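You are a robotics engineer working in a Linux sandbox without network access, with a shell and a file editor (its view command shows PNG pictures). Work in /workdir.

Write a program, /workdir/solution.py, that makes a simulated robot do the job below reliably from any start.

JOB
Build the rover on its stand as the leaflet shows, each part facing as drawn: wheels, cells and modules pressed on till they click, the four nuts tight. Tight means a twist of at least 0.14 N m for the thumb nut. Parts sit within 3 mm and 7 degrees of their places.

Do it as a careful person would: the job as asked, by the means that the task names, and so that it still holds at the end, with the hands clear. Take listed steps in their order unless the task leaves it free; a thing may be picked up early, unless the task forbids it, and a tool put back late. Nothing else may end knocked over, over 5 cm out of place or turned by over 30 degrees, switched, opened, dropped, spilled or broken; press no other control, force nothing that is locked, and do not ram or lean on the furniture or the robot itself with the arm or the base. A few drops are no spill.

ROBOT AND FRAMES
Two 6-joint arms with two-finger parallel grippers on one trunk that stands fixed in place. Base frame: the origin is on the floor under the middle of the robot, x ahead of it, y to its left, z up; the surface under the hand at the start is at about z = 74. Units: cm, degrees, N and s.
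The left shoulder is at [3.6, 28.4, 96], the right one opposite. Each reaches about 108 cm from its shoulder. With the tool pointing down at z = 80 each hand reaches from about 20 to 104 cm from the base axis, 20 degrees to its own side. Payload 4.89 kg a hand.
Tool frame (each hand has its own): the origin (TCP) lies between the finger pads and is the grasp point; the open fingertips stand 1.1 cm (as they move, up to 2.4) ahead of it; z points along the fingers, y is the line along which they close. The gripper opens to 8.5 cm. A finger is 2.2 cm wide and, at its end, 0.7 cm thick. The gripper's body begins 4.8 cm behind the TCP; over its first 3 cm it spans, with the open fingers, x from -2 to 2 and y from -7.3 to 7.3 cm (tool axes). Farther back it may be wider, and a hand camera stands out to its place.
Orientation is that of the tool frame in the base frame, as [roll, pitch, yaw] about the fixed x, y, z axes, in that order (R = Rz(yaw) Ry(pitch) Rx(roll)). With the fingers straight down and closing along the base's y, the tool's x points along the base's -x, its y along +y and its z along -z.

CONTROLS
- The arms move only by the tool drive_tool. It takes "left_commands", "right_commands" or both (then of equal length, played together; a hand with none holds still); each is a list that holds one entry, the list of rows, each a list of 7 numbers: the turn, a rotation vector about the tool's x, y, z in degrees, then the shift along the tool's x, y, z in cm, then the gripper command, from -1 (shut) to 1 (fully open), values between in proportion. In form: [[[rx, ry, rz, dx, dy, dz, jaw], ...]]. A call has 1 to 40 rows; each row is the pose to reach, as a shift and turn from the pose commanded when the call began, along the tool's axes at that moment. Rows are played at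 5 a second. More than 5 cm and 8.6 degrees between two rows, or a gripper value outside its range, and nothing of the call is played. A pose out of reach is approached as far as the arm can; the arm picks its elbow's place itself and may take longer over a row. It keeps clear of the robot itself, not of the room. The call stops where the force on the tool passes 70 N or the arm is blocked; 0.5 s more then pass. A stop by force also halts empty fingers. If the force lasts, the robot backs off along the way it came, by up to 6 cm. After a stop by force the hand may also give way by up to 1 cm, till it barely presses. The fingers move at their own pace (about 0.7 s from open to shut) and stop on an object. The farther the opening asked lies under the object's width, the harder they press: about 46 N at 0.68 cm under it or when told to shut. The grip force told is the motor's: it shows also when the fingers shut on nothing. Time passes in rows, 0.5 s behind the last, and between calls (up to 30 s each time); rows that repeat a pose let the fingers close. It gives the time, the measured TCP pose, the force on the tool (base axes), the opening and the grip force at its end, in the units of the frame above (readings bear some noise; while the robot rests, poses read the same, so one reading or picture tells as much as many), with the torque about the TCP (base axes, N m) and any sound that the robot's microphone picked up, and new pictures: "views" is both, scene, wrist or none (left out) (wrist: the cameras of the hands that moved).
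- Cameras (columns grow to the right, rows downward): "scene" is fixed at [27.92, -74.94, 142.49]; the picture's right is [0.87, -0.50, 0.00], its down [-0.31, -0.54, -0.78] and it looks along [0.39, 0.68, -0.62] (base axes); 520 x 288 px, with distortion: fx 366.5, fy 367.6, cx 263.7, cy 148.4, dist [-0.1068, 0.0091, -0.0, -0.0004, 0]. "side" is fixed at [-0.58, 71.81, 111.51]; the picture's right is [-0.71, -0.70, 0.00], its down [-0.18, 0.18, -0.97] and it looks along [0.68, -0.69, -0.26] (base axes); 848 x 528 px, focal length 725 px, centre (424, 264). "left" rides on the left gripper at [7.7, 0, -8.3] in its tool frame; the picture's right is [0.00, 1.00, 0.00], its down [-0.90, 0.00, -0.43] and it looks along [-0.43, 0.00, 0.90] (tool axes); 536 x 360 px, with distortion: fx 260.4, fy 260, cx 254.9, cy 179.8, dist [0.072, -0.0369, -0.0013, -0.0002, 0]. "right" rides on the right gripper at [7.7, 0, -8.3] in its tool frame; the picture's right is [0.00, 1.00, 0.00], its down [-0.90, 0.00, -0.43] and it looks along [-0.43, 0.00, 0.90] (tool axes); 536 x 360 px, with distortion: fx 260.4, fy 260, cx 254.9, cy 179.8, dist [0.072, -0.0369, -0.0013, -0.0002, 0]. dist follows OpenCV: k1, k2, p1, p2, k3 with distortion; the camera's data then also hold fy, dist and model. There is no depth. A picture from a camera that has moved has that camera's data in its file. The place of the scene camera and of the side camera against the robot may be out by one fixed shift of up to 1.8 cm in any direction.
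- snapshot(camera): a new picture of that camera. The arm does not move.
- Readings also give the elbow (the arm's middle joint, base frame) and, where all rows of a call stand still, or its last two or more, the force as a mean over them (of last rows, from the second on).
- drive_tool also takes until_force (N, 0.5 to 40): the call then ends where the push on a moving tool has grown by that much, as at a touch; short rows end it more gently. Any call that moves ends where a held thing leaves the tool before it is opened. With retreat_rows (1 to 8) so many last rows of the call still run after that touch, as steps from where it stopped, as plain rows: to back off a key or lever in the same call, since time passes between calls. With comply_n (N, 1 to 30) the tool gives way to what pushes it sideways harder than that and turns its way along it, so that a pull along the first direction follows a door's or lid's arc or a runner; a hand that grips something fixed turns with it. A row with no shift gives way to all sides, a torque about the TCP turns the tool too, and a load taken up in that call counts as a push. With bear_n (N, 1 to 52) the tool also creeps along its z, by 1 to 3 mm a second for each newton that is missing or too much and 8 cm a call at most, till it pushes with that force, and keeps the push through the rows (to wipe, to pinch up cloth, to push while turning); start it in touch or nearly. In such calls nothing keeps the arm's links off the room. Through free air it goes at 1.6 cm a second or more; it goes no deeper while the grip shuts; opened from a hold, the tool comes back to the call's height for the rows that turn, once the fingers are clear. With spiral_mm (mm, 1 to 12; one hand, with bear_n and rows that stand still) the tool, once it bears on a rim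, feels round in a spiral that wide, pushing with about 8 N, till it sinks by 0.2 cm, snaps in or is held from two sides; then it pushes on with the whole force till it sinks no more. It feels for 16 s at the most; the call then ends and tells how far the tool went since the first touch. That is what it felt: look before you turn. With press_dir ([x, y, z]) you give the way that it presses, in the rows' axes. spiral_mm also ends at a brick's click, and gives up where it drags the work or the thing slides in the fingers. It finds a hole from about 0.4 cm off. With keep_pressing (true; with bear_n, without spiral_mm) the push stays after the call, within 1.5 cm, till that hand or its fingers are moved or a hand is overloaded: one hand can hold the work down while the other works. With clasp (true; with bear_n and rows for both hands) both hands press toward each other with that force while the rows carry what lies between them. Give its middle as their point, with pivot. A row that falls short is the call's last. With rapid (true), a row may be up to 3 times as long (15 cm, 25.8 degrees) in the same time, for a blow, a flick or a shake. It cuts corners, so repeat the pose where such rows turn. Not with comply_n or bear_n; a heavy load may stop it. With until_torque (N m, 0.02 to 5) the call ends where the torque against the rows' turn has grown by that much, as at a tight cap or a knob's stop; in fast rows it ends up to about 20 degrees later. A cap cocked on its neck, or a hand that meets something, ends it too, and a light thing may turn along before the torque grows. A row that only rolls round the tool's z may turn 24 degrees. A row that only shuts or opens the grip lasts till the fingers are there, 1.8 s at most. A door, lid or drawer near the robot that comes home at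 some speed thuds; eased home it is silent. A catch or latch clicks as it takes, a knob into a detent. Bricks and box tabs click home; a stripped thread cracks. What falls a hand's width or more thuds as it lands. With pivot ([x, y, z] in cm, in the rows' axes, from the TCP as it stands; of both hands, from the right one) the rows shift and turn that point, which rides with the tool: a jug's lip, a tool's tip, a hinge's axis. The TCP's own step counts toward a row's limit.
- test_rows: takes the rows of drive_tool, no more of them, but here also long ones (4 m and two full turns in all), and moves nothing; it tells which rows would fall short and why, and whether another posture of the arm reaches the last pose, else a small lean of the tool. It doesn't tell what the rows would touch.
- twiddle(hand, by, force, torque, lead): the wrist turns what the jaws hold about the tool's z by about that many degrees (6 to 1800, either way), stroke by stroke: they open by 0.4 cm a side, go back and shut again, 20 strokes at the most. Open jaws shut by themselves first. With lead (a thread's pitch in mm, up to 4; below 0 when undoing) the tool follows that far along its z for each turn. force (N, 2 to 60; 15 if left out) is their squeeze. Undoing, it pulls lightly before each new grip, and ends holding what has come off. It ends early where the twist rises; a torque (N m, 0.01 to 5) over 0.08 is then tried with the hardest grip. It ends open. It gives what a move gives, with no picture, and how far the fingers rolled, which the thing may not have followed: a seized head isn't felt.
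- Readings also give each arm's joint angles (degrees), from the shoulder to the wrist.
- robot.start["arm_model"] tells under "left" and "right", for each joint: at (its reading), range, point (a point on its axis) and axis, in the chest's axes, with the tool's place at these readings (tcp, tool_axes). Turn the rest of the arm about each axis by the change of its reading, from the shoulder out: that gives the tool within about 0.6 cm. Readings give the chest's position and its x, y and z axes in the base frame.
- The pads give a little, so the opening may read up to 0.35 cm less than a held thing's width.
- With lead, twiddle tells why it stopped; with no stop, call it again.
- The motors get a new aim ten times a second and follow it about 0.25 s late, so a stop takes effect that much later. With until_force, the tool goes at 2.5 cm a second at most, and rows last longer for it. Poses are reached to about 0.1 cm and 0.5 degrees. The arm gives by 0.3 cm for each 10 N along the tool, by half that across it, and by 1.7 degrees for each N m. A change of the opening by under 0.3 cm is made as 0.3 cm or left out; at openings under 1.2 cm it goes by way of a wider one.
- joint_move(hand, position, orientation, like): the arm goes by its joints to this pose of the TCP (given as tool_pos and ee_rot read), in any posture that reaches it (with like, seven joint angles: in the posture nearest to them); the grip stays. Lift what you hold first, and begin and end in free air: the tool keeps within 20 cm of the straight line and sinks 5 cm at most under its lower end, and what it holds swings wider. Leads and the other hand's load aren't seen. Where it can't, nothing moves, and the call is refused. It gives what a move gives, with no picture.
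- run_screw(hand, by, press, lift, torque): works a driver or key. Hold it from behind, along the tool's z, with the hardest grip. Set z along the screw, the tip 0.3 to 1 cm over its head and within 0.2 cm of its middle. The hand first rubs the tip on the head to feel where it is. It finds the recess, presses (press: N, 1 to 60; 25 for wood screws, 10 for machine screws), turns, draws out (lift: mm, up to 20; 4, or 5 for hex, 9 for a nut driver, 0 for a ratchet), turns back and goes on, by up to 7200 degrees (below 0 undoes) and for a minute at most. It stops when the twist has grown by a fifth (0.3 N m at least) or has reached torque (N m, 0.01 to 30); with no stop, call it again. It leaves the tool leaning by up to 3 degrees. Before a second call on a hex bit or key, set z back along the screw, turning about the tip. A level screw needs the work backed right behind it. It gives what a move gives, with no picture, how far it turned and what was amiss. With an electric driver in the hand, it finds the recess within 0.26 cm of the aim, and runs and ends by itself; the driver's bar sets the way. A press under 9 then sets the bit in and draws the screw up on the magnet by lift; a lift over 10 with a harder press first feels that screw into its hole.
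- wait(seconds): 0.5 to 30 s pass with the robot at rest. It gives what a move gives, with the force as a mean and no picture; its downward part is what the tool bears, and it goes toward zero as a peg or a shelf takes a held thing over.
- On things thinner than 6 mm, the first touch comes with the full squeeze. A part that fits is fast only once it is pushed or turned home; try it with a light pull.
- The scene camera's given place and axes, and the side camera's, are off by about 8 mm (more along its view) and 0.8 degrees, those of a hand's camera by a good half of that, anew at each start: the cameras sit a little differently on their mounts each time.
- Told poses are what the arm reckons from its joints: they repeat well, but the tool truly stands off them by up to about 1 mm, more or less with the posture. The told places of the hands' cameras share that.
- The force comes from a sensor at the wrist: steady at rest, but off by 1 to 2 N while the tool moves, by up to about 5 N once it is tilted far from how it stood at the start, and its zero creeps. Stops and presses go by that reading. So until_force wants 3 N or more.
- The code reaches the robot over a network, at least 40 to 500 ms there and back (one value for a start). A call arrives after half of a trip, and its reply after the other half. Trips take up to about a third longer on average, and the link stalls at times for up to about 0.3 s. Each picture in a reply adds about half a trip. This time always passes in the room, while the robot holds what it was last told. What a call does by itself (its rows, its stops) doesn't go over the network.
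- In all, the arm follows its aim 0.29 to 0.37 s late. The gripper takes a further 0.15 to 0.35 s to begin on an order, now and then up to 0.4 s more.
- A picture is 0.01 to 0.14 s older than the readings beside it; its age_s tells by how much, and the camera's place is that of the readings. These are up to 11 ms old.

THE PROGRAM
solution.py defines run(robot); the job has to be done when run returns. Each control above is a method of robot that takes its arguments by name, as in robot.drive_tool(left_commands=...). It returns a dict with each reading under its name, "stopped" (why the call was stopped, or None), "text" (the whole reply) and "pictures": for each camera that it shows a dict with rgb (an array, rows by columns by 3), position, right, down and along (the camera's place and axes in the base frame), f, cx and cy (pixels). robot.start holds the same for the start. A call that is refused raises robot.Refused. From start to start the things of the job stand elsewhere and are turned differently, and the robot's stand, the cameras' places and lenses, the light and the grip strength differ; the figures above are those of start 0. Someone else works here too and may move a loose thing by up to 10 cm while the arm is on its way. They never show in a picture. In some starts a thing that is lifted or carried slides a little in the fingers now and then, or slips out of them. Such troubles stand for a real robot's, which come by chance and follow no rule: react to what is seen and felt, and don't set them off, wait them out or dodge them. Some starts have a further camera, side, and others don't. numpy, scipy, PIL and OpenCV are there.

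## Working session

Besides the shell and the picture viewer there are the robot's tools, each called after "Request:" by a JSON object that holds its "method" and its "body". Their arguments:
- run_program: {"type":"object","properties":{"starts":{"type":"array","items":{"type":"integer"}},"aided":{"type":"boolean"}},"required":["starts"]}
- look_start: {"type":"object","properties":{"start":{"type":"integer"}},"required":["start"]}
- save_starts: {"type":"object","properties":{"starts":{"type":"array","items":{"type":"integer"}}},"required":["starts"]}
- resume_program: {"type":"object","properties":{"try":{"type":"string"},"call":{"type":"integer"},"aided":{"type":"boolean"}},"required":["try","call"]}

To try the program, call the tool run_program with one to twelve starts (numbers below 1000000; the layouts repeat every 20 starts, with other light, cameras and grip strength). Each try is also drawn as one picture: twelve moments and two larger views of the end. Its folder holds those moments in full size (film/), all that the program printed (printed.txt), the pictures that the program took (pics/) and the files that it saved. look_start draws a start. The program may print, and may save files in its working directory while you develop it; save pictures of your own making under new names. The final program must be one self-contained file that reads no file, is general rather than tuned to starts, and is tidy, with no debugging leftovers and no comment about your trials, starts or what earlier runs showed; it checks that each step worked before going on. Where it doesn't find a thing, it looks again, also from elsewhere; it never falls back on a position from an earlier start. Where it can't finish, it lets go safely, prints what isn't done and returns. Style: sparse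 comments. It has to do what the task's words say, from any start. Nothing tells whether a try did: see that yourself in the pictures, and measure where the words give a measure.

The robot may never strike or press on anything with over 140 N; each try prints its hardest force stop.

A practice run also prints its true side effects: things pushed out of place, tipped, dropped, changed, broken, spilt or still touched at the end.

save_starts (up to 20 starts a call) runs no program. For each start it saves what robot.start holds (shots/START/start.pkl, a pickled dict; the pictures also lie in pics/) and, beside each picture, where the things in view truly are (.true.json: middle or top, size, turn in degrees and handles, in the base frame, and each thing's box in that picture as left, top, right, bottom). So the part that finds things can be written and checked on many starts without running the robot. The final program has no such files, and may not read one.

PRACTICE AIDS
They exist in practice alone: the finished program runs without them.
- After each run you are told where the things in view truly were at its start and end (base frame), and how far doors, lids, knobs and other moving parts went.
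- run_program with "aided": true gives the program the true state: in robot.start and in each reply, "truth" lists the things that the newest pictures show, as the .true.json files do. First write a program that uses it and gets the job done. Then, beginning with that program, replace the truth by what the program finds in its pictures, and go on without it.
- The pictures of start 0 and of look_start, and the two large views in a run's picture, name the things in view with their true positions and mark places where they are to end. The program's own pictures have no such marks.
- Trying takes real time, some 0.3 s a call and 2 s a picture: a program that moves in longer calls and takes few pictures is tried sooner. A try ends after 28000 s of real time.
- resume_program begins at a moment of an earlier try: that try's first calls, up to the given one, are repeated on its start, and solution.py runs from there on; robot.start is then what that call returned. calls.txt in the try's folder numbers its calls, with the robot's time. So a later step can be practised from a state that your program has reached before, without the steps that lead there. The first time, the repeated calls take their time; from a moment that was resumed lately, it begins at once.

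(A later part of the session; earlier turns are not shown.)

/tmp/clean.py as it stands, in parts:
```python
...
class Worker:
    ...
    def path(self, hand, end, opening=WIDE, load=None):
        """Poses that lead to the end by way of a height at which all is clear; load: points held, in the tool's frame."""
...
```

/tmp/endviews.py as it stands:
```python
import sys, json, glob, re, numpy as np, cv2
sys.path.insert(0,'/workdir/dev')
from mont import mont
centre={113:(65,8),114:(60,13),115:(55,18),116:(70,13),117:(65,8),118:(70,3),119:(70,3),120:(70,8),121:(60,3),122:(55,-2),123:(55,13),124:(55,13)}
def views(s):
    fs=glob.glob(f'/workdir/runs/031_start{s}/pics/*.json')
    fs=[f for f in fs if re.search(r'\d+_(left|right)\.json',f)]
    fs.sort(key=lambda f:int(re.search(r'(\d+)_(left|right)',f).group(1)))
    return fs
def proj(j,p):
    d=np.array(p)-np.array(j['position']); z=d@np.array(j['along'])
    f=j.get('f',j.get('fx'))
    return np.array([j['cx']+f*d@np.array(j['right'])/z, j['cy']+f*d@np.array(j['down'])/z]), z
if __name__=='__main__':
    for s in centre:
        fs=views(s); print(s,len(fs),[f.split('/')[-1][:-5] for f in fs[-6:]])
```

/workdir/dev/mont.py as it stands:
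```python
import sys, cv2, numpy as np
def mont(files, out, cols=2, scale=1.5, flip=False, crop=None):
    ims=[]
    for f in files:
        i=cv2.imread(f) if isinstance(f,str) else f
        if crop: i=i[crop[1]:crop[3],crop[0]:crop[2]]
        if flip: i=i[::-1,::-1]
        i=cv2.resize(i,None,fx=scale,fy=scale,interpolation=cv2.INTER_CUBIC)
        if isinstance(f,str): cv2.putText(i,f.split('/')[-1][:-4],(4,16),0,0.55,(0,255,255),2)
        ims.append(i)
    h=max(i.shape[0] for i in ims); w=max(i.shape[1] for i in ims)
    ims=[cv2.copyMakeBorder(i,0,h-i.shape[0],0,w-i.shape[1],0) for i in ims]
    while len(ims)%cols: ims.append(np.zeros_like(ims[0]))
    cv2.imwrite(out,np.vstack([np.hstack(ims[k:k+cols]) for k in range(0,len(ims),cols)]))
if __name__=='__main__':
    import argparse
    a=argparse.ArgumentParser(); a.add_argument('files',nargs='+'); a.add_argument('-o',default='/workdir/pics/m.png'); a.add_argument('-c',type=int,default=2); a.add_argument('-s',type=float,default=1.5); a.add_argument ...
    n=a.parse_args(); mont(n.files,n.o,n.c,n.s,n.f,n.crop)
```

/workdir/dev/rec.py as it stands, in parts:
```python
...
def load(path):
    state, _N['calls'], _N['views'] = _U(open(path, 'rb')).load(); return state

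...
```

```bash
cd /workdir; sed -n 1858,2263p solution.py
```

```text
# ---------------------------------------------------------------- building

TWIST = 0.2
THREAD = 0.58
OFFSETS = 0.14 * np.array([(0, 0), (1, 0), (-1, 0), (0, 1), (0, -1), (2, 0), (-2, 0), (1, 1), (-1, -1), (1, -1), (-1, 1)])
SWEEPS = ((((0, 8), (-12, 14), (-12, 38), (10, 38), (10, 18)), 0), (((0, 0), (-10, 25), (8, 25), (0, 45)), 60))


class Hold:
    """A part in a hand; its pose is in the tool's frame."""

    def __init__(self, bench, hand, part, width):
        self.bench, self.hand, self.kind, self.width = bench, hand, part.kind, width
        self.origin, self.grasp = Place(part.kind, part.pose), hand.pose
        axis, _, middle, _ = min(self.kind.grips, key=lambda grip: abs(grip[1] - width))
        held = inverse(hand.pose) @ part.pose
        same = max(self.kind.same, key=lambda same: abs((held @ same)[1, :3] @ axis))
        closing = (held @ same)[:3, :3] @ axis
        squared = swing(closing, Y * np.sign(closing[1])) @ moved(held, (0, 0, 0))
        squared = moved(squared, apply(held @ same, middle) * (1, 0, 1) - apply(squared @ same, middle))
        view = hand.look()
        self.first = self.measure(view, squared)[0]
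        self.pose = self.start = self.measure(view, squared, (0.3, 1, 0.3), (0.05, 0.02, 0.03), 0.015)[0]

    def measure(self, view, pose, degrees=(0.3, 4, 0.3), cm=(0.2, 0.02, 0.2), sizing=0.0):
        belief = stiffness(degrees, cm, view.tool[:3, :3])
        found, support = fit(self.kind.shape, view.tool @ pose, [view], self.bench.scenery(), belief, ROUGH[2:] + FINE, sizing=sizing)
        return inverse(view.tool) @ found, support

    def review(self, view, touched):
        """Follows the part if it has slid in the fingers, or was turned by a touch."""
        downs = [unit(-tool[2, :3] * (1, 0, 1)) for tool in (self.grasp, view.tool)]
        fits = [self.measure(view, shift(slide * down) @ self.first) for slide in (0.35, 0.7, 1.05) for down in downs]
        found = max([self.measure(view, self.first)] + [(pose, 0.6 * support) for pose, support in fits], key=lambda option: option[1])[0]
        before, after = (apply(pose, self.kind.middle) for pose in (self.first, found))
        aside = np.linalg.norm(np.cross(after - before, unit(before - CAMERA[:3, 3])))
        if touched and gap(self.first, found)[1] > 7:
            self.pose = found @ inverse(self.first) @ self.start
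        elif aside > 0.17:
            self.pose = shift(after - before) @ self.start

    @property
    def skin(self):
        return apply(self.pose, self.kind.skin)

    @property
    def lasts(self):
        return self.hand.opening > self.width - 0.6 and self.hand.read('grip_force') > 10


class Builder(Worker):
    def __init__(self, robot):
        super().__init__(robot)
        self.hold, self.done, self.doubted = None, [], []
        self.lost, self.given_up = None, 0

    def build(self):
        self.settle_in()
        for stage in STAGES:
            self.complete(stage)

    def complete(self, stage):
        """Puts in the parts of one stage of the leaflet, with new grips and new tries as needed."""
        setbacks = 0
        for _ in range(90):
            steps = [step for step in stage if step not in self.done]
            if not steps:
                return
            try:
                self.advance(steps)
            except (Setback, ValueError) as setback:
                print(f'{stage[0].kind.name}: {setback}')
                self.let_go()
                setbacks += 4 if 'in sight' in str(setback) else 1
                if setbacks > 8 + 2 * len(stage):
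                    break
        raise Setback(f'the {stage[0].kind.name} could not be put in')

    def look_for_missing(self):
        """Looks where a part was lost, then all over the table, till all are accounted for."""
        bench, lost, self.lost = self.bench, self.lost, None
        if lost is not None and bench.missing():
            bench.update(self.look_round(lost))
        for places, heading in SWEEPS:
            if bench.missing():
                bench.update(self.sweep(places, heading))

    def advance(self, steps):
        """One look or one carry toward doing one of the steps."""
        bench = self.bench
        if bench.missing() > self.given_up or not any(part.kind is steps[0].kind for part in bench.loose):
            self.look_for_missing()
        self.given_up = bench.missing()
        for other in hemmed_in(bench, self.hands):
            part, hop = plan(bench, [other], None, self.hands)
            if hop.hand:
                self.carry(part, hop)
                return
            if self.loosen(part):
                return
        step, parts = self.choose(steps)
        seat = step.seat(bench)
        part, hop = plan(bench, parts, seat, self.hands)
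        if hop.hand:
            if self.carry(part, hop) and hop.target.place is seat:
                self.confirm(hop.hand, step)
        elif not self.loosen(part):
            bench.loose.remove(part)
            self.lost = part.middle
            raise Setback('no grip is free')

    def loosen(self, part):
        """One look or one push toward freeing a part that can't be gripped; returns False if no push would help."""
        bench, push = self.bench, shove(self.bench, part, self.hands)
        hand = push.hand
        if hand is None:
            return False
        if hand not in part.views:
            self.inspect(hand, part, lean_and_heading(push.start)[1])
            return True
        bench.failed.append(push.start)
        self.travel(hand, shift(0, 0, 4) @ push.start, jaw=SHUT)
        bench.loose.remove(part)
        self.lost = part.middle
        if hand.go(push.start, step=0.5, until_force=5):
            raise Setback('the fingers met something')
        hand.go(push.end, step=0.3, until_force=8)
        self.lost = self.lost + (hand.pose - push.start)[:3, 3]
        back = shift(0.4 * unit((push.start - push.end)[:3, 3])) @ hand.aim
        hand.go(back, shift(0, 0, 4) @ back, step=0.75)
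        return True

    def choose(self, steps):
        """The handiest step, and the loose parts that would do for it, the handiest first."""
        bench, kind = self.bench, steps[0].kind
        parts = [part for part in bench.loose if part.kind is kind]
        if not parts:
            raise Setback('none is in sight')
        if len(steps) == 1:
            return steps[0], parts
        sources = [Stop(Place(kind, part.pose), Room(bench, [part]), self.hands) for part in parts]
        targets = [Stop(step.seat(bench), Room(bench, parts), self.hands) for step in steps]
        distances = np.array([[gap(part.pose, target.place.pose)[0] for part in parts] for target in targets])
        efforts = np.array([[min(best_hop(source, target).cost, 9) - 0.5 * bool(part.views) for part, source in zip(parts, sources)]
                            for target in targets]) + 0.005 * distances - 9 * (distances < 1.5)
        best = efforts.min(1).argmin()
        return steps[best], [parts[i] for i in efforts[best].argsort()]

    def carry(self, part, hop):
        """Takes the part along the hop, if that hand has had a close look at it; else it looks, and returns False."""
        place = hop.target.place
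        if hop.hand not in part.views:
            self.inspect(hop.hand, part, lean_and_heading(hop.start)[1])
            return False
        self.pick(part, hop)
        try:
            if not (place.host and place.entered_by(part.pose)):
                hop.hand.go(shift(3 * way_out(hop.start)) @ hop.hand.aim, step=0.75)
                self.bring(place, hop.end)
            if place.overhangs:
                self.hold_down(hop.hand)
            self.put(place, hop.end)
        except Setback as setback:
            if self.hold and self.hold.lasts:
                self.bench.failed.append(hop.end)
                raise
            # A part that only has to lie there may have slipped into its place.
            if place.fastening or not place.host or not self.hold or gap(hop.hand.pose, hop.end)[0] > place.depth + 2:
                raise
            print(f'{part.kind.name}: {setback}')
            self.let_go()
        return True

    def inspect(self, hand, part, heading):
        """Decides anew from close pictures how the part lies."""
        bench = self.bench
        views = self.close_look(hand, part, heading)
        bench.loose.remove(part)
        known = list(bench.loose)
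        bench.update(views, [part])
        for found in bench.loose:
            distance = np.linalg.norm(found.middle - part.middle)
            if found not in known and found.kind is part.kind and distance < 2.5:
                if found.kind.name == 'wheel':
                    views = self.find_hub(hand, found, views)
                bench.level(found, views)
                found.pose, found.views = found.kind.squared(found.pose), {**(part.views if distance < 0.5 else {}), hand: views}
                return
        self.lost = part.middle
        raise Setback(f'the {part.kind.name} is not where it was')

    def pick(self, part, hop):
        bench, hand, up = self.bench, hop.hand, way_out(hop.start)
        play = next((play for play in (1.4, 1.0, 0.7) if hop.source.room.clearance(hop.start, hop.width + play, hop.width) > 0.15), PLAY)
        views, planned = part.views[hand], part.pose
        for other in bench.loose:
            other.views = {}
        bench.failed.append(hop.start)
        self.travel(hand, shift(4.5 * up) @ hop.start, jaw=hop.width + play)
        view = hand.look()
        if not bench.shows(part, [view]):
            bench.failed.pop()
            bench.update([view])
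            self.lost = part.middle
            raise Setback(f'the {part.kind.name} is not where it was')
        bench.level(part, views + [view])
        grasp = part.pose @ inverse(planned) @ hop.start
        if hand.go(shift(2.5 * up) @ grasp, grasp, step=0.5, until_force=5) and gap(hand.pose, grasp)[0] > 0.5:
            raise Setback('the fingers met something')
        if abs(hand.grip(0) - hop.width + 0.1) > 0.35:
            raise Setback('the grip missed')
        slide = hop.source.passage(hop.start, hop.width, hop.source.room)[1]
        if slide.any() and hand.go(shift(slide) @ hand.aim, step=0.3, until_force=6):
            raise Setback('it is stuck')
        part.pose = shift(slide) @ part.pose
        bench.failed.pop()
        bench.loose.remove(part)
        self.hold = Hold(bench, hand, part, hop.width)

    def bring(self, place, planned):
        """Takes what is held to just outside the place."""
        hold = self.hold
        end = place.nearest(planned @ hold.pose) @ inverse(hold.pose)
        self.travel(hold.hand, shift(place.out * (place.depth + HOVER)) @ end, load=hold.skin)

    def hold_down(self, presser):
        """Rests the other hand on the deck, so that a push beyond the stand's end doesn't tip the rover."""
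        hand = next(hand for hand in self.hands if hand is not presser)
        pose = brace(self.bench, hand, presser)
        if pose is None:
            return
        try:
            self.move(hand, shift(0, 0, 1.5) @ pose, jaw=SHUT)
            hand.go(shift(0, 0, -0.6) @ pose, step=0.2, until_force=4)
            hand.push(shift(0, 0, -0.12) @ hand.aim)
        except Setback:
            self.park_other(presser)

    def put(self, place, planned):
        """Sets what is held in the place, trying a little aside if it won't go in, and lets go."""
        hold, hand = self.hold, self.hold.hand
        goal = place.nearest(planned @ hold.pose)
        across = unit(np.cross(place.out, goal[:3, 3] - apply(planned, CAMERA[:3, 3])))
        for offset in OFFSETS @ (np.cross(across, place.out), across):
            view, hand.tare = hand.look(), hand.read('force')
            hold.review(view, offset.any())
            if place.host:
                move = self.bench.realign(place.host, [view], [hold.kind.shape.at(view.tool @ hold.pose)])
                goal, planned = move @ goal, move @ planned
            end = shift(offset) @ goal @ inverse(hold.pose)
            if self.enter(hand, place, end):
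                break
            if hold.kind.name == 'wheel' and (hand.pose - end)[:3, 3] @ place.out < 0:
                self.press_on(hand, place, end)
                break
            hand.go(shift(place.out * (place.depth + HOVER)) @ end, step=0.4)
        else:
            raise Setback('it does not go in')
        if place.fastening == 'thread':
            self.screw(hand, shift(offset) @ planned)
        else:
            hand.ease(place.out)
        if not place.host:
            pose = hand.pose @ hold.pose
            self.bench.loose.append(Part(hold.kind, pose if place.depth else self.bench.ground.settle(hold.kind, pose[None])[0]))
        self.hold = None
        hand.grip(hold.width + (1.4 if place.fastening == 'thread' else PLAY))
        hand.go(shift(4.5 * way_out(hand.aim)) @ hand.aim, step=0.75)

    @staticmethod
    def enter(hand, place, end):
        """One try to push the part home, or a nut onto its thread; returns whether it got there."""
        out, clicks, hand.clicked = place.out, place.fastening == 'click', False

        def short():
            return (hand.pose - end)[:3, 3] @ out

        if short() > place.depth + 0.4:
            if not hand.go(shift(out * (place.depth + 0.3)) @ end, step=0.3, until_force=7):
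                hand.push(shift(out * max(place.depth - 0.3, -0.1)) @ end, until_force=15 if place.depth else 7)
            if not place.depth:
                return True
            if not clicks and short() > 0.2 and hand.force @ out > 4:
                return False
        if place.fastening == 'thread':
            hand.push(shift(out * min(short(), THREAD - 0.15)) @ end)
            return True
        if place.depth > 1 and hand.force @ out < 4:
            hand.push(shift(out * 0.4) @ end, step=0.25, until_force=8)
        for _ in range(16):
            left, force = short(), hand.force @ out
            if hand.clicked if clicks else left < 0.12:
                return True
            if left < -0.25 and place.kind.name == 'wheel':
                break
            if left < (-0.25 if place.kind.name in SLOTS else -1):
                raise Setback('the rover gives way')
            if force > (50 if left < place.catch else 11):
                break
            hand.push(shift(-out * (0.5 if left < place.catch else np.clip(left + 0.05, 0.2, 0.45) if force < 4 else 0.25)) @ hand.aim)
        return not clicks and short() < 0.2

    def press_on(self, hand, place, end):
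        """Leaves a wheel that slides in the grip on its shaft, and pushes it home from outside with the fingers' edges."""
        width, self.hold, self.lost = self.hold.width, None, end[:3, 3]
        end = shift(1.95 * place.out) @ end
        outside = shift(0.8 * place.out) @ end
        hand.ease(place.out)
        hand.grip(width + 0.8)
        hand.go(outside, step=0.5)
        hand.grip(width - 1.5)
        clicked = self.enter(hand, place, end)
        hand.go(outside, step=0.3)
        if not clicked:
            raise Setback('it does not click')
        self.lost = None

    def screw(self, hand, end):
        """Runs the nut down till it is tight."""
        level, width = moved(end, (*end[:2, 3], hand.pose[2, 3])), self.hold.width
        if np.any(np.greater(gap(hand.pose, level), (0.12, 2))) or hand.pose[2, 3] > end[2, 3] + THREAD + 0.15:
            hand.grip(width + 0.8)
            hand.go(shift(0, 0, THREAD) @ end, step=0.3)
        self.hold = None
        for _ in range(5):
            stopped = hand.call('twiddle', hand=hand.name, by=1500, force=20, torque=TWIST, lead=1.0) or ''
            hand.forget_aim()
            hand.jaw = max(hand.opening, width + 0.8)
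            if 'torque asked' in stopped:
                return
            if 'nothing' in stopped:
                break
        self.lost = end[:3, 3]
        raise Setback('it does not get tight')

    def confirm(self, hand, step):
        """Checks in close pictures that the part sits in its place."""
        bench, seat = self.bench, step.seat(self.bench)
        part = Part(seat.kind, seat.pose)
        bench.built.append(part)
        try:
            views = self.close_look(hand, part, lean_and_heading(hand.aim)[1])
        finally:
            bench.built.remove(part)
        bench.realign(bench.built[0], views, [part.shape])
        seat = step.seat(bench)
        part.pose, support = fit(part.kind.shape, seat.pose, views, bench.scenery(), stiffness(5, 0.3), ROUGH[1:] + FINE, sizing=0.01)
        if support < (0.2 if bench.shows(part, views) else 0.3):
            bench.update(views)
            self.lost = seat.middle
            raise Setback('it is not in its place')
        if np.any(np.greater(seat.misfit(part.pose), (0.45, 10) if seat.fastening or step in self.doubted else (0.25, 6))):
            self.doubted.append(step)
            part.stays_free = True
            bench.loose.append(part)
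            raise Setback('it does not sit right')
        part.pose = seat.pose
        if any(later.host is part.kind for later in ORDER):
            part.pose = fit(part.kind.shape, seat.pose, views, bench.scenery(), stiffness((0.1, 0.1, 1), (0.1, 0.1, 0.03)), sizing=0.005)[0]
        bench.built.append(part)
        bench.ground = bench.survey_ground()
        self.done.append(step)

    def let_go(self):
        """Puts back what is still held, and takes the hands out of the work."""
        hold = self.hold
        if hold:
            self.lost = hold.hand.pose[:3, 3]
        if hold and hold.lasts:
            with contextlib.suppress(Setback):
                self.bring(hold.origin, hold.grasp)
                self.put(hold.origin, hold.grasp)
        if self.hold and hold.lasts:
            with contextlib.suppress(Setback):
                hold.hand.go(moved(hold.hand.aim, (*hold.hand.aim[:2, 3], TABLE)), step=0.4, until_force=4)
        self.hold = None
        for hand in self.hands:
            with contextlib.suppress(Setback):
                if hand.jaw == 0:
                    hand.grip(hand.opening + 1)
                lifted = shift(4.5 * way_out(hand.aim)) @ hand.aim
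                if hand.pose[2, 3] < TABLE + 13 and (hand.pose[2, 3] < TABLE + 5 or self.roomier(lifted, hand)):
                    hand.go(lifted, step=0.75)

    def roomier(self, pose, hand):
        room = Room(self.bench)
        return room.clearance(pose, hand.opening) >= min(room.clearance(hand.aim, hand.opening), 0.3)

    def withdraw(self):
        self.let_go()
        for hand in self.hands if self.bench else ():
            with contextlib.suppress(Setback):
                self.move(hand, hand.park)
                self.move(hand, moved(DOWN, (50, 26 * hand.side, 108)))


def run(robot):
    builder = Builder(robot)
    try:
        builder.build()
    except (Setback, ValueError) as setback:
        print(f'Stopped: {setback}.')
    finally:
        builder.withdraw()
        missing = [step.kind.name for step in ORDER if step not in builder.done]
        print('Not in place: ' + ', '.join(missing) if missing else 'The rover is built.')
```

```bash
cd /workdir; cat > /tmp/e2.py <<'E'
import sys; sys.path.insert(0,'/tmp')
from endviews import *
def crop(f,c,z,half,size=400):
    j=json.load(open(f)); im=cv2.imread(f[:-5]+'.png')
    uv,d=proj(j,(*c,z)); r=half*j['f']/d
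    M=np.array([[size/(2*r),0,size/2-uv[0]*size/(2*r)],[0,size/(2*r),size/2-uv[1]*size/(2*r)]])
    o=cv2.warpAffine(im,M,(size,size),flags=cv2.INTER_CUBIC)
    cv2.putText(o,f.split('/')[-3][4:]+' '+f.split('/')[-1][:-5],(4,16),0,0.55,(0,255,255),2)
    return o
if __name__=='__main__':
    ims=[crop(views(s)[-1],centre[s],81,12.5) for s in centre]
    mont(ims,'/workdir/pics/end031.png',cols=4,scale=1)
    fs=views(115)
    out=[]
    for f in fs:
        j=json.load(open(f)); uv,d=proj(j,(51,18,78))
        if 0<d<30 and 90<uv[0]<440 and 50<uv[1]<250: out.append(f)
    print([f.split('/')[-1][:-5] for f in out])
E
python3 /tmp/e2.py
```

```text
['008_left', '010_left', '013_left', '015_left', '017_left', '026_right', '029_right', '031_right', '033_right', '036_right', '093_left', '098_left', '100_left', '106_left', '145_left', '147_left', '171_left', '173_left', '232_left', '234_left', '270_left', '279_left', '281_left', '294_left', '304_left', '306_left', '319_left', '328_left', '331_left', '345_right', '354_right', '356_right', '406_right', '421_right', '430_right', '432_right', '458_left', '479_left', '491_left', '493_left', '506_left', '518_left', '520_left', '559_right', '568_right', '570_right', '601_right', '612_right', '614_right', '635_left', '693_left', '703_left', '705_left', '752_left', '761_left', '763_left']
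```

View /workdir/pics/end031.png

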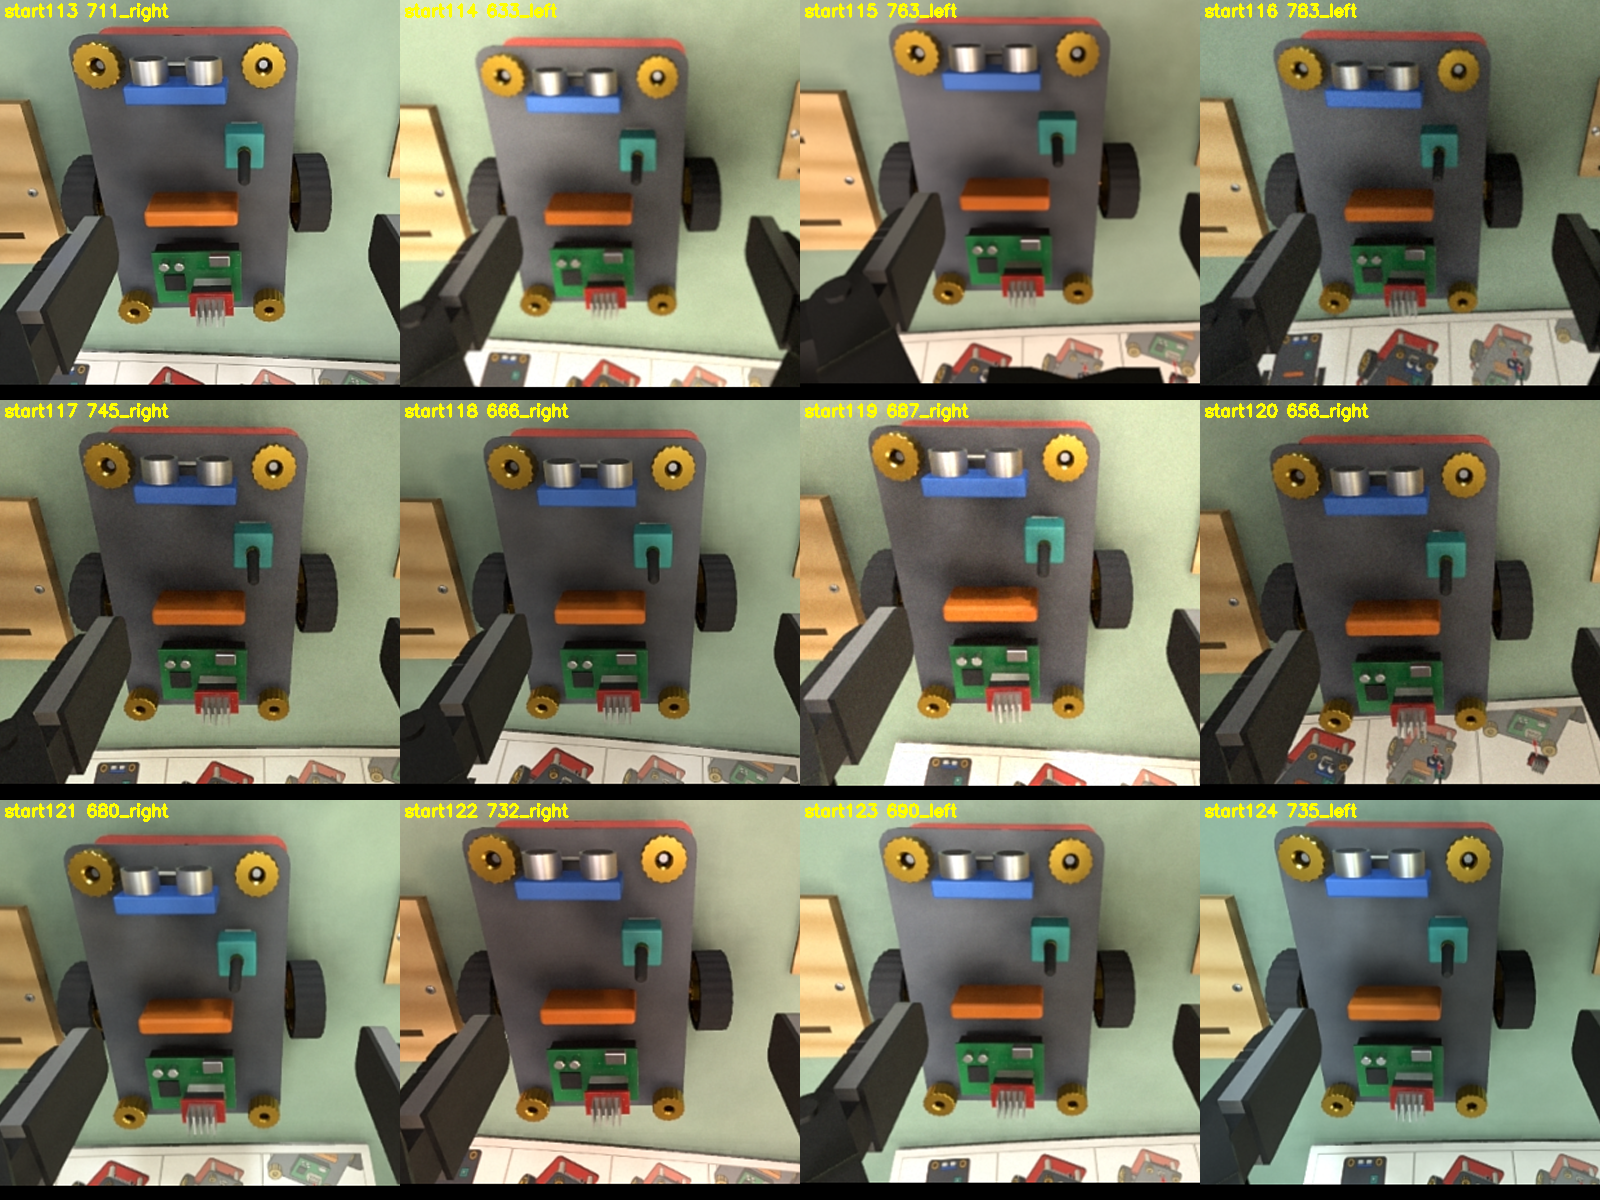

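```bash
cd /workdir; cat > /tmp/e3.py <<'E'
import sys; sys.path.insert(0,'/tmp')
from endviews import *
from e2 import crop
ims=[]
for s,c in centre.items():
    best=None
    for f in views(s):
        j=json.load(open(f)); uv,d=proj(j,(c[0]-4,c[1],78))
        if 0<d<32 and 90<uv[0]<440 and 50<uv[1]<230:
            o=crop(f,(c[0]-4,c[1]),78,5,120).astype(int)
            b,g,r=o[...,0],o[...,1],o[...,2]
            purple=((b>g+30)&(r>g+10)&(b>r)).mean()
            if purple>0.05: best=f
    ims.append(crop(best,(c[0]-1,c[1]),78,12))
mont(ims,'/workdir/pics/cells031.png',cols=4,scale=1)
E
python3 /tmp/e3.py; grep -c twiddle runs/031_start*/calls.txt; ls runs/031_start113/pics | sort -n | grep png | tail -50 | tr '\n' ' '
```

```text
runs/031_start113/calls.txt:12
runs/031_start114/calls.txt:12
runs/031_start115/calls.txt:12
runs/031_start116/calls.txt:12
runs/031_start117/calls.txt:12
runs/031_start118/calls.txt:12
runs/031_start119/calls.txt:12
runs/031_start120/calls.txt:12
runs/031_start121/calls.txt:12
runs/031_start122/calls.txt:12
runs/031_start123/calls.txt:12
runs/031_start124/calls.txt:12
520_right.png 527_right.png 529_right.png 531_right.png 534_right.png 537_right.png 547_right.png 549_right.png 551_right.png 553_right.png 557_right.png 560_right.png 564_right.png 568_right.png 572_right.png 576_right.png 580_right.png 584_right.png 588_right.png 592_right.png 596_right.png 600_right.png 604_right.png 610_right.png 619_right.png 621_right.png 623_right.png 626_right.png 629_right.png 637_right.png 639_right.png 642_left.png 644_left.png 647_right.png 650_right.png 657_right.png 667_right.png 669_right.png 671_right.png 673_right.png 675_right.png 678_right.png 681_right.png 688_right.png 690_right.png 692_right.png 695_right.png 698_right.png 709_right.png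 711_right.png Traceback (most recent call last):
  File "/tmp/e3.py", line 3, in <module>
    from e2 import crop
ImportError: cannot import name 'crop' from 'e2' (/workdir/dev/e2.py)
```

View /workdir/pics/cells031.png

```text
The path /workdir/pics/cells031.png does not exist. Please provide a valid path.
```

```bash
cd /workdir; cp /tmp/e2.py /tmp/endcrop.py; sed -i 's/from e2 import/from endcrop import/' /tmp/e3.py; python3 /tmp/e3.py; P=runs/031_start113/pics; python3 dev/mont.py $P/{553,557,560,564,580,604,610,619,637,650,667,695}_right.png -c 4 -s 0.75 -o pics/s113.png
```

```text
(no output)
```

View /workdir/pics/cells031.png

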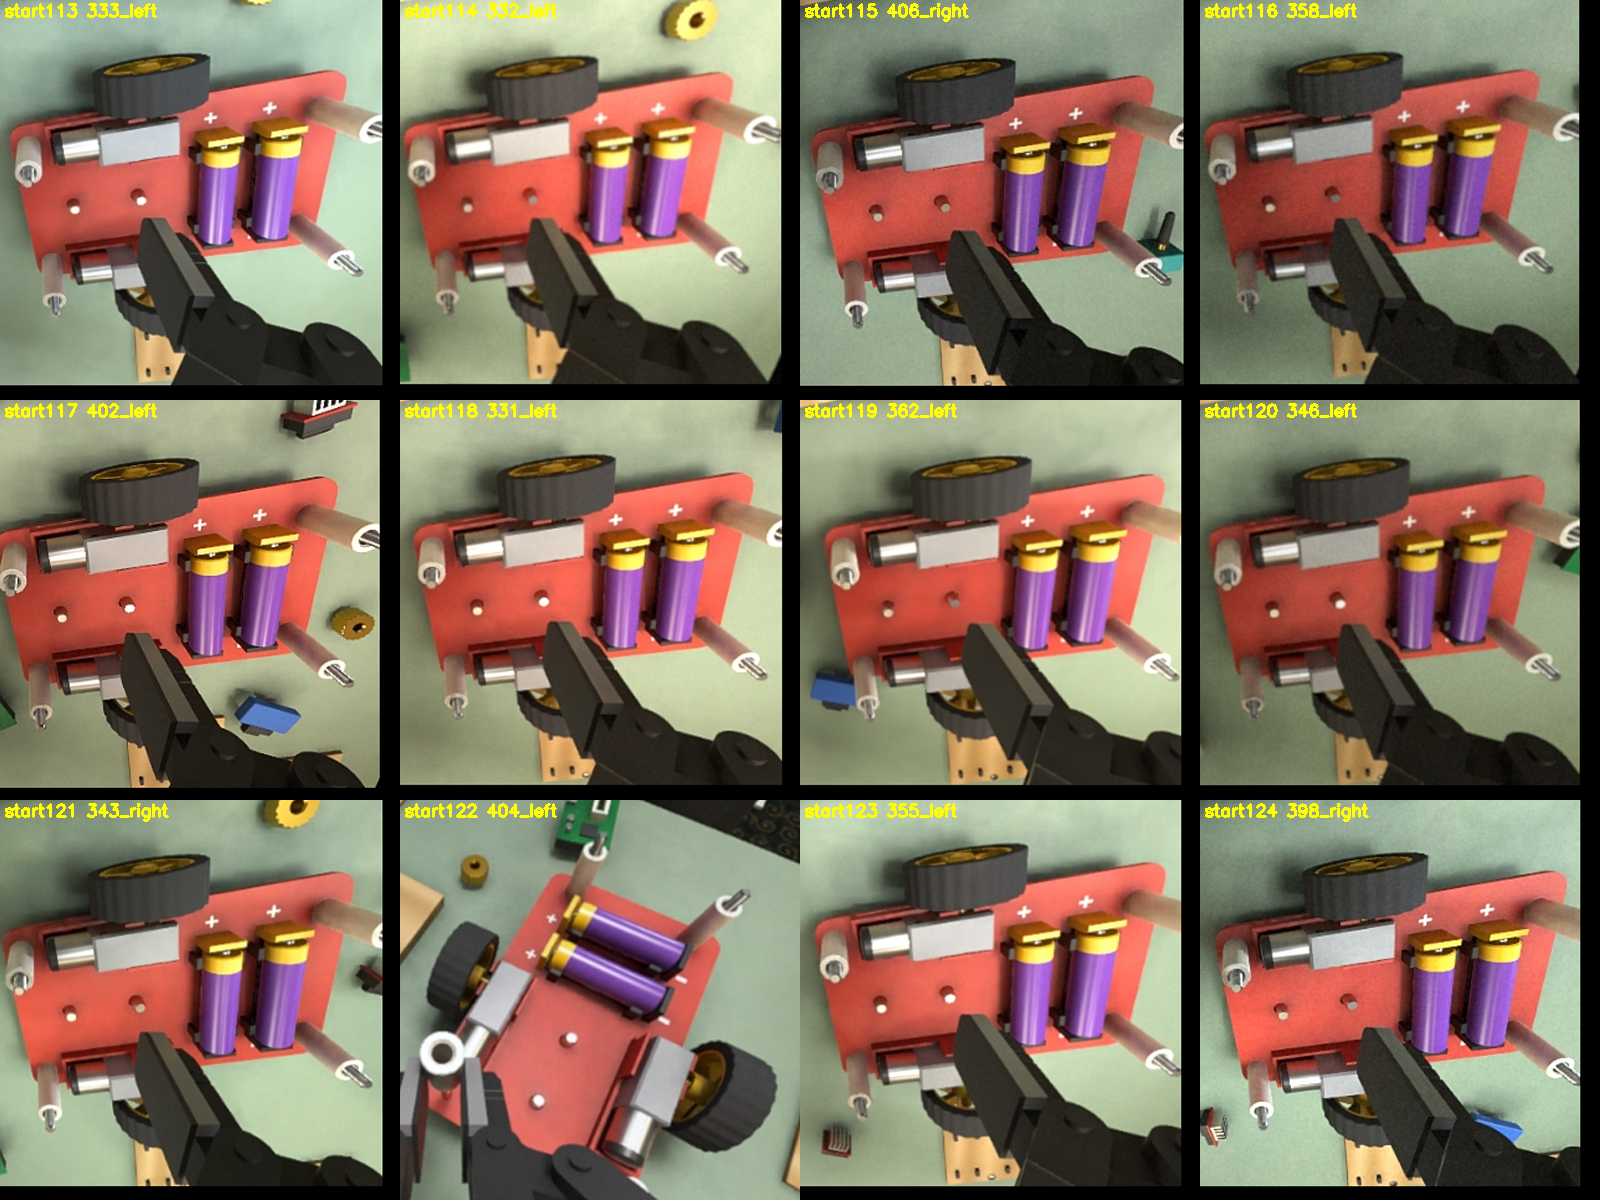

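View /workdir/pics/s113.png

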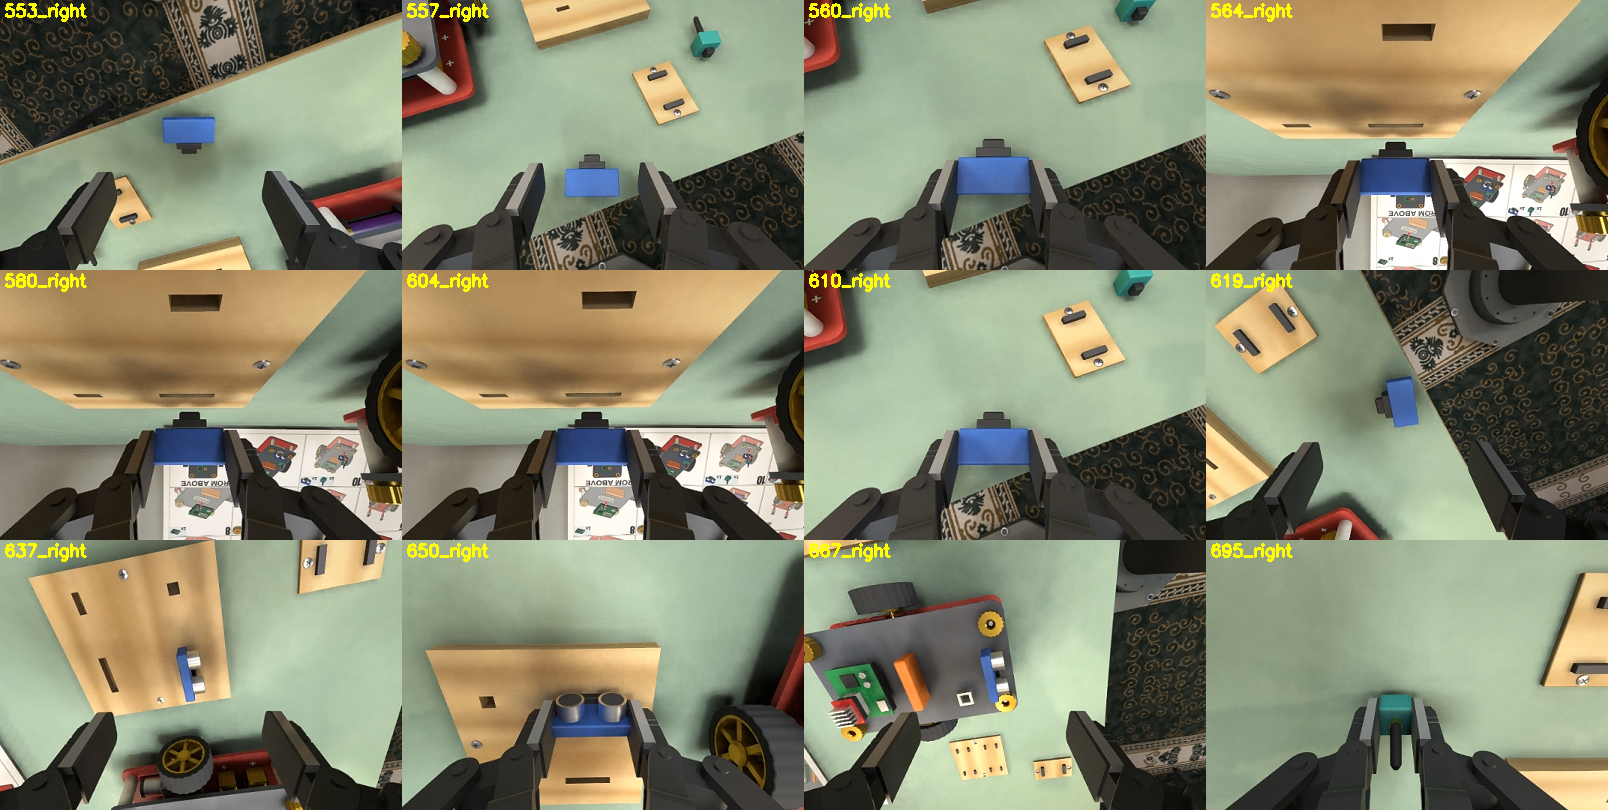

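```bash
cd /workdir; sed -n 1,23p solution.py; echo ---; grep -nE "open\(|pickle|np\.load|imread|imwrite|truth|log\(|print\(" solution.py; echo ---; for s in $(seq 113 124); do cmp -s solution.py runs/031_start$s/solution.py && echo -n "$s same; "; done; echo; grep -c "left the tool" runs/031_start*/printed.txt | grep -v ':0'
```

```text
"""Builds the rover on its stand, in the leaflet's order.

Parts are modelled as unions of boxes and cylinders and found by fitting these models to the
hand cameras' pictures. Grasps are planned against the same models. Units: cm, degrees, N.
"""
import contextlib
import copy
import functools
import itertools
import re

import cv2
import numpy as np
from numpy.linalg import inv as inverse
from scipy.sparse.csgraph import dijkstra
from scipy.spatial import ConvexHull, cKDTree
from scipy.spatial.transform import Rotation

X, Y, Z = np.eye(3)
HANDS = ('left', 'right')
TABLE = 74.0


---
470:    red, green = np.log((small[:, 0] + 4) / (small[:, 2] + 4)), np.log((small[:, 1] + 4) ** 2 / (small[:, 0] + 4) / (small[:, 2] + 4))
644:    return np.log(colours + 0.1) @ TINT.T
657:    return np.log(table + 0.03)
1929:                print(f'{stage[0].kind.name}: {setback}')
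2027:            print(f'{part.kind.name}: {setback}')
2259:        print(f'Stopped: {setback}.')
2263:        print('Not in place: ' + ', '.join(missing) if missing else 'The rover is built.')
---
113 same; 114 same; 115 same; 116 same; 117 same; 118 same; 119 same; 120 same; 121 same; 122 same; 123 same; 124 same; 
runs/031_start115/printed.txt:2
runs/031_start116/printed.txt:3
runs/031_start117/printed.txt:1
runs/031_start122/printed.txt:1
runs/031_start124/printed.txt:1
```

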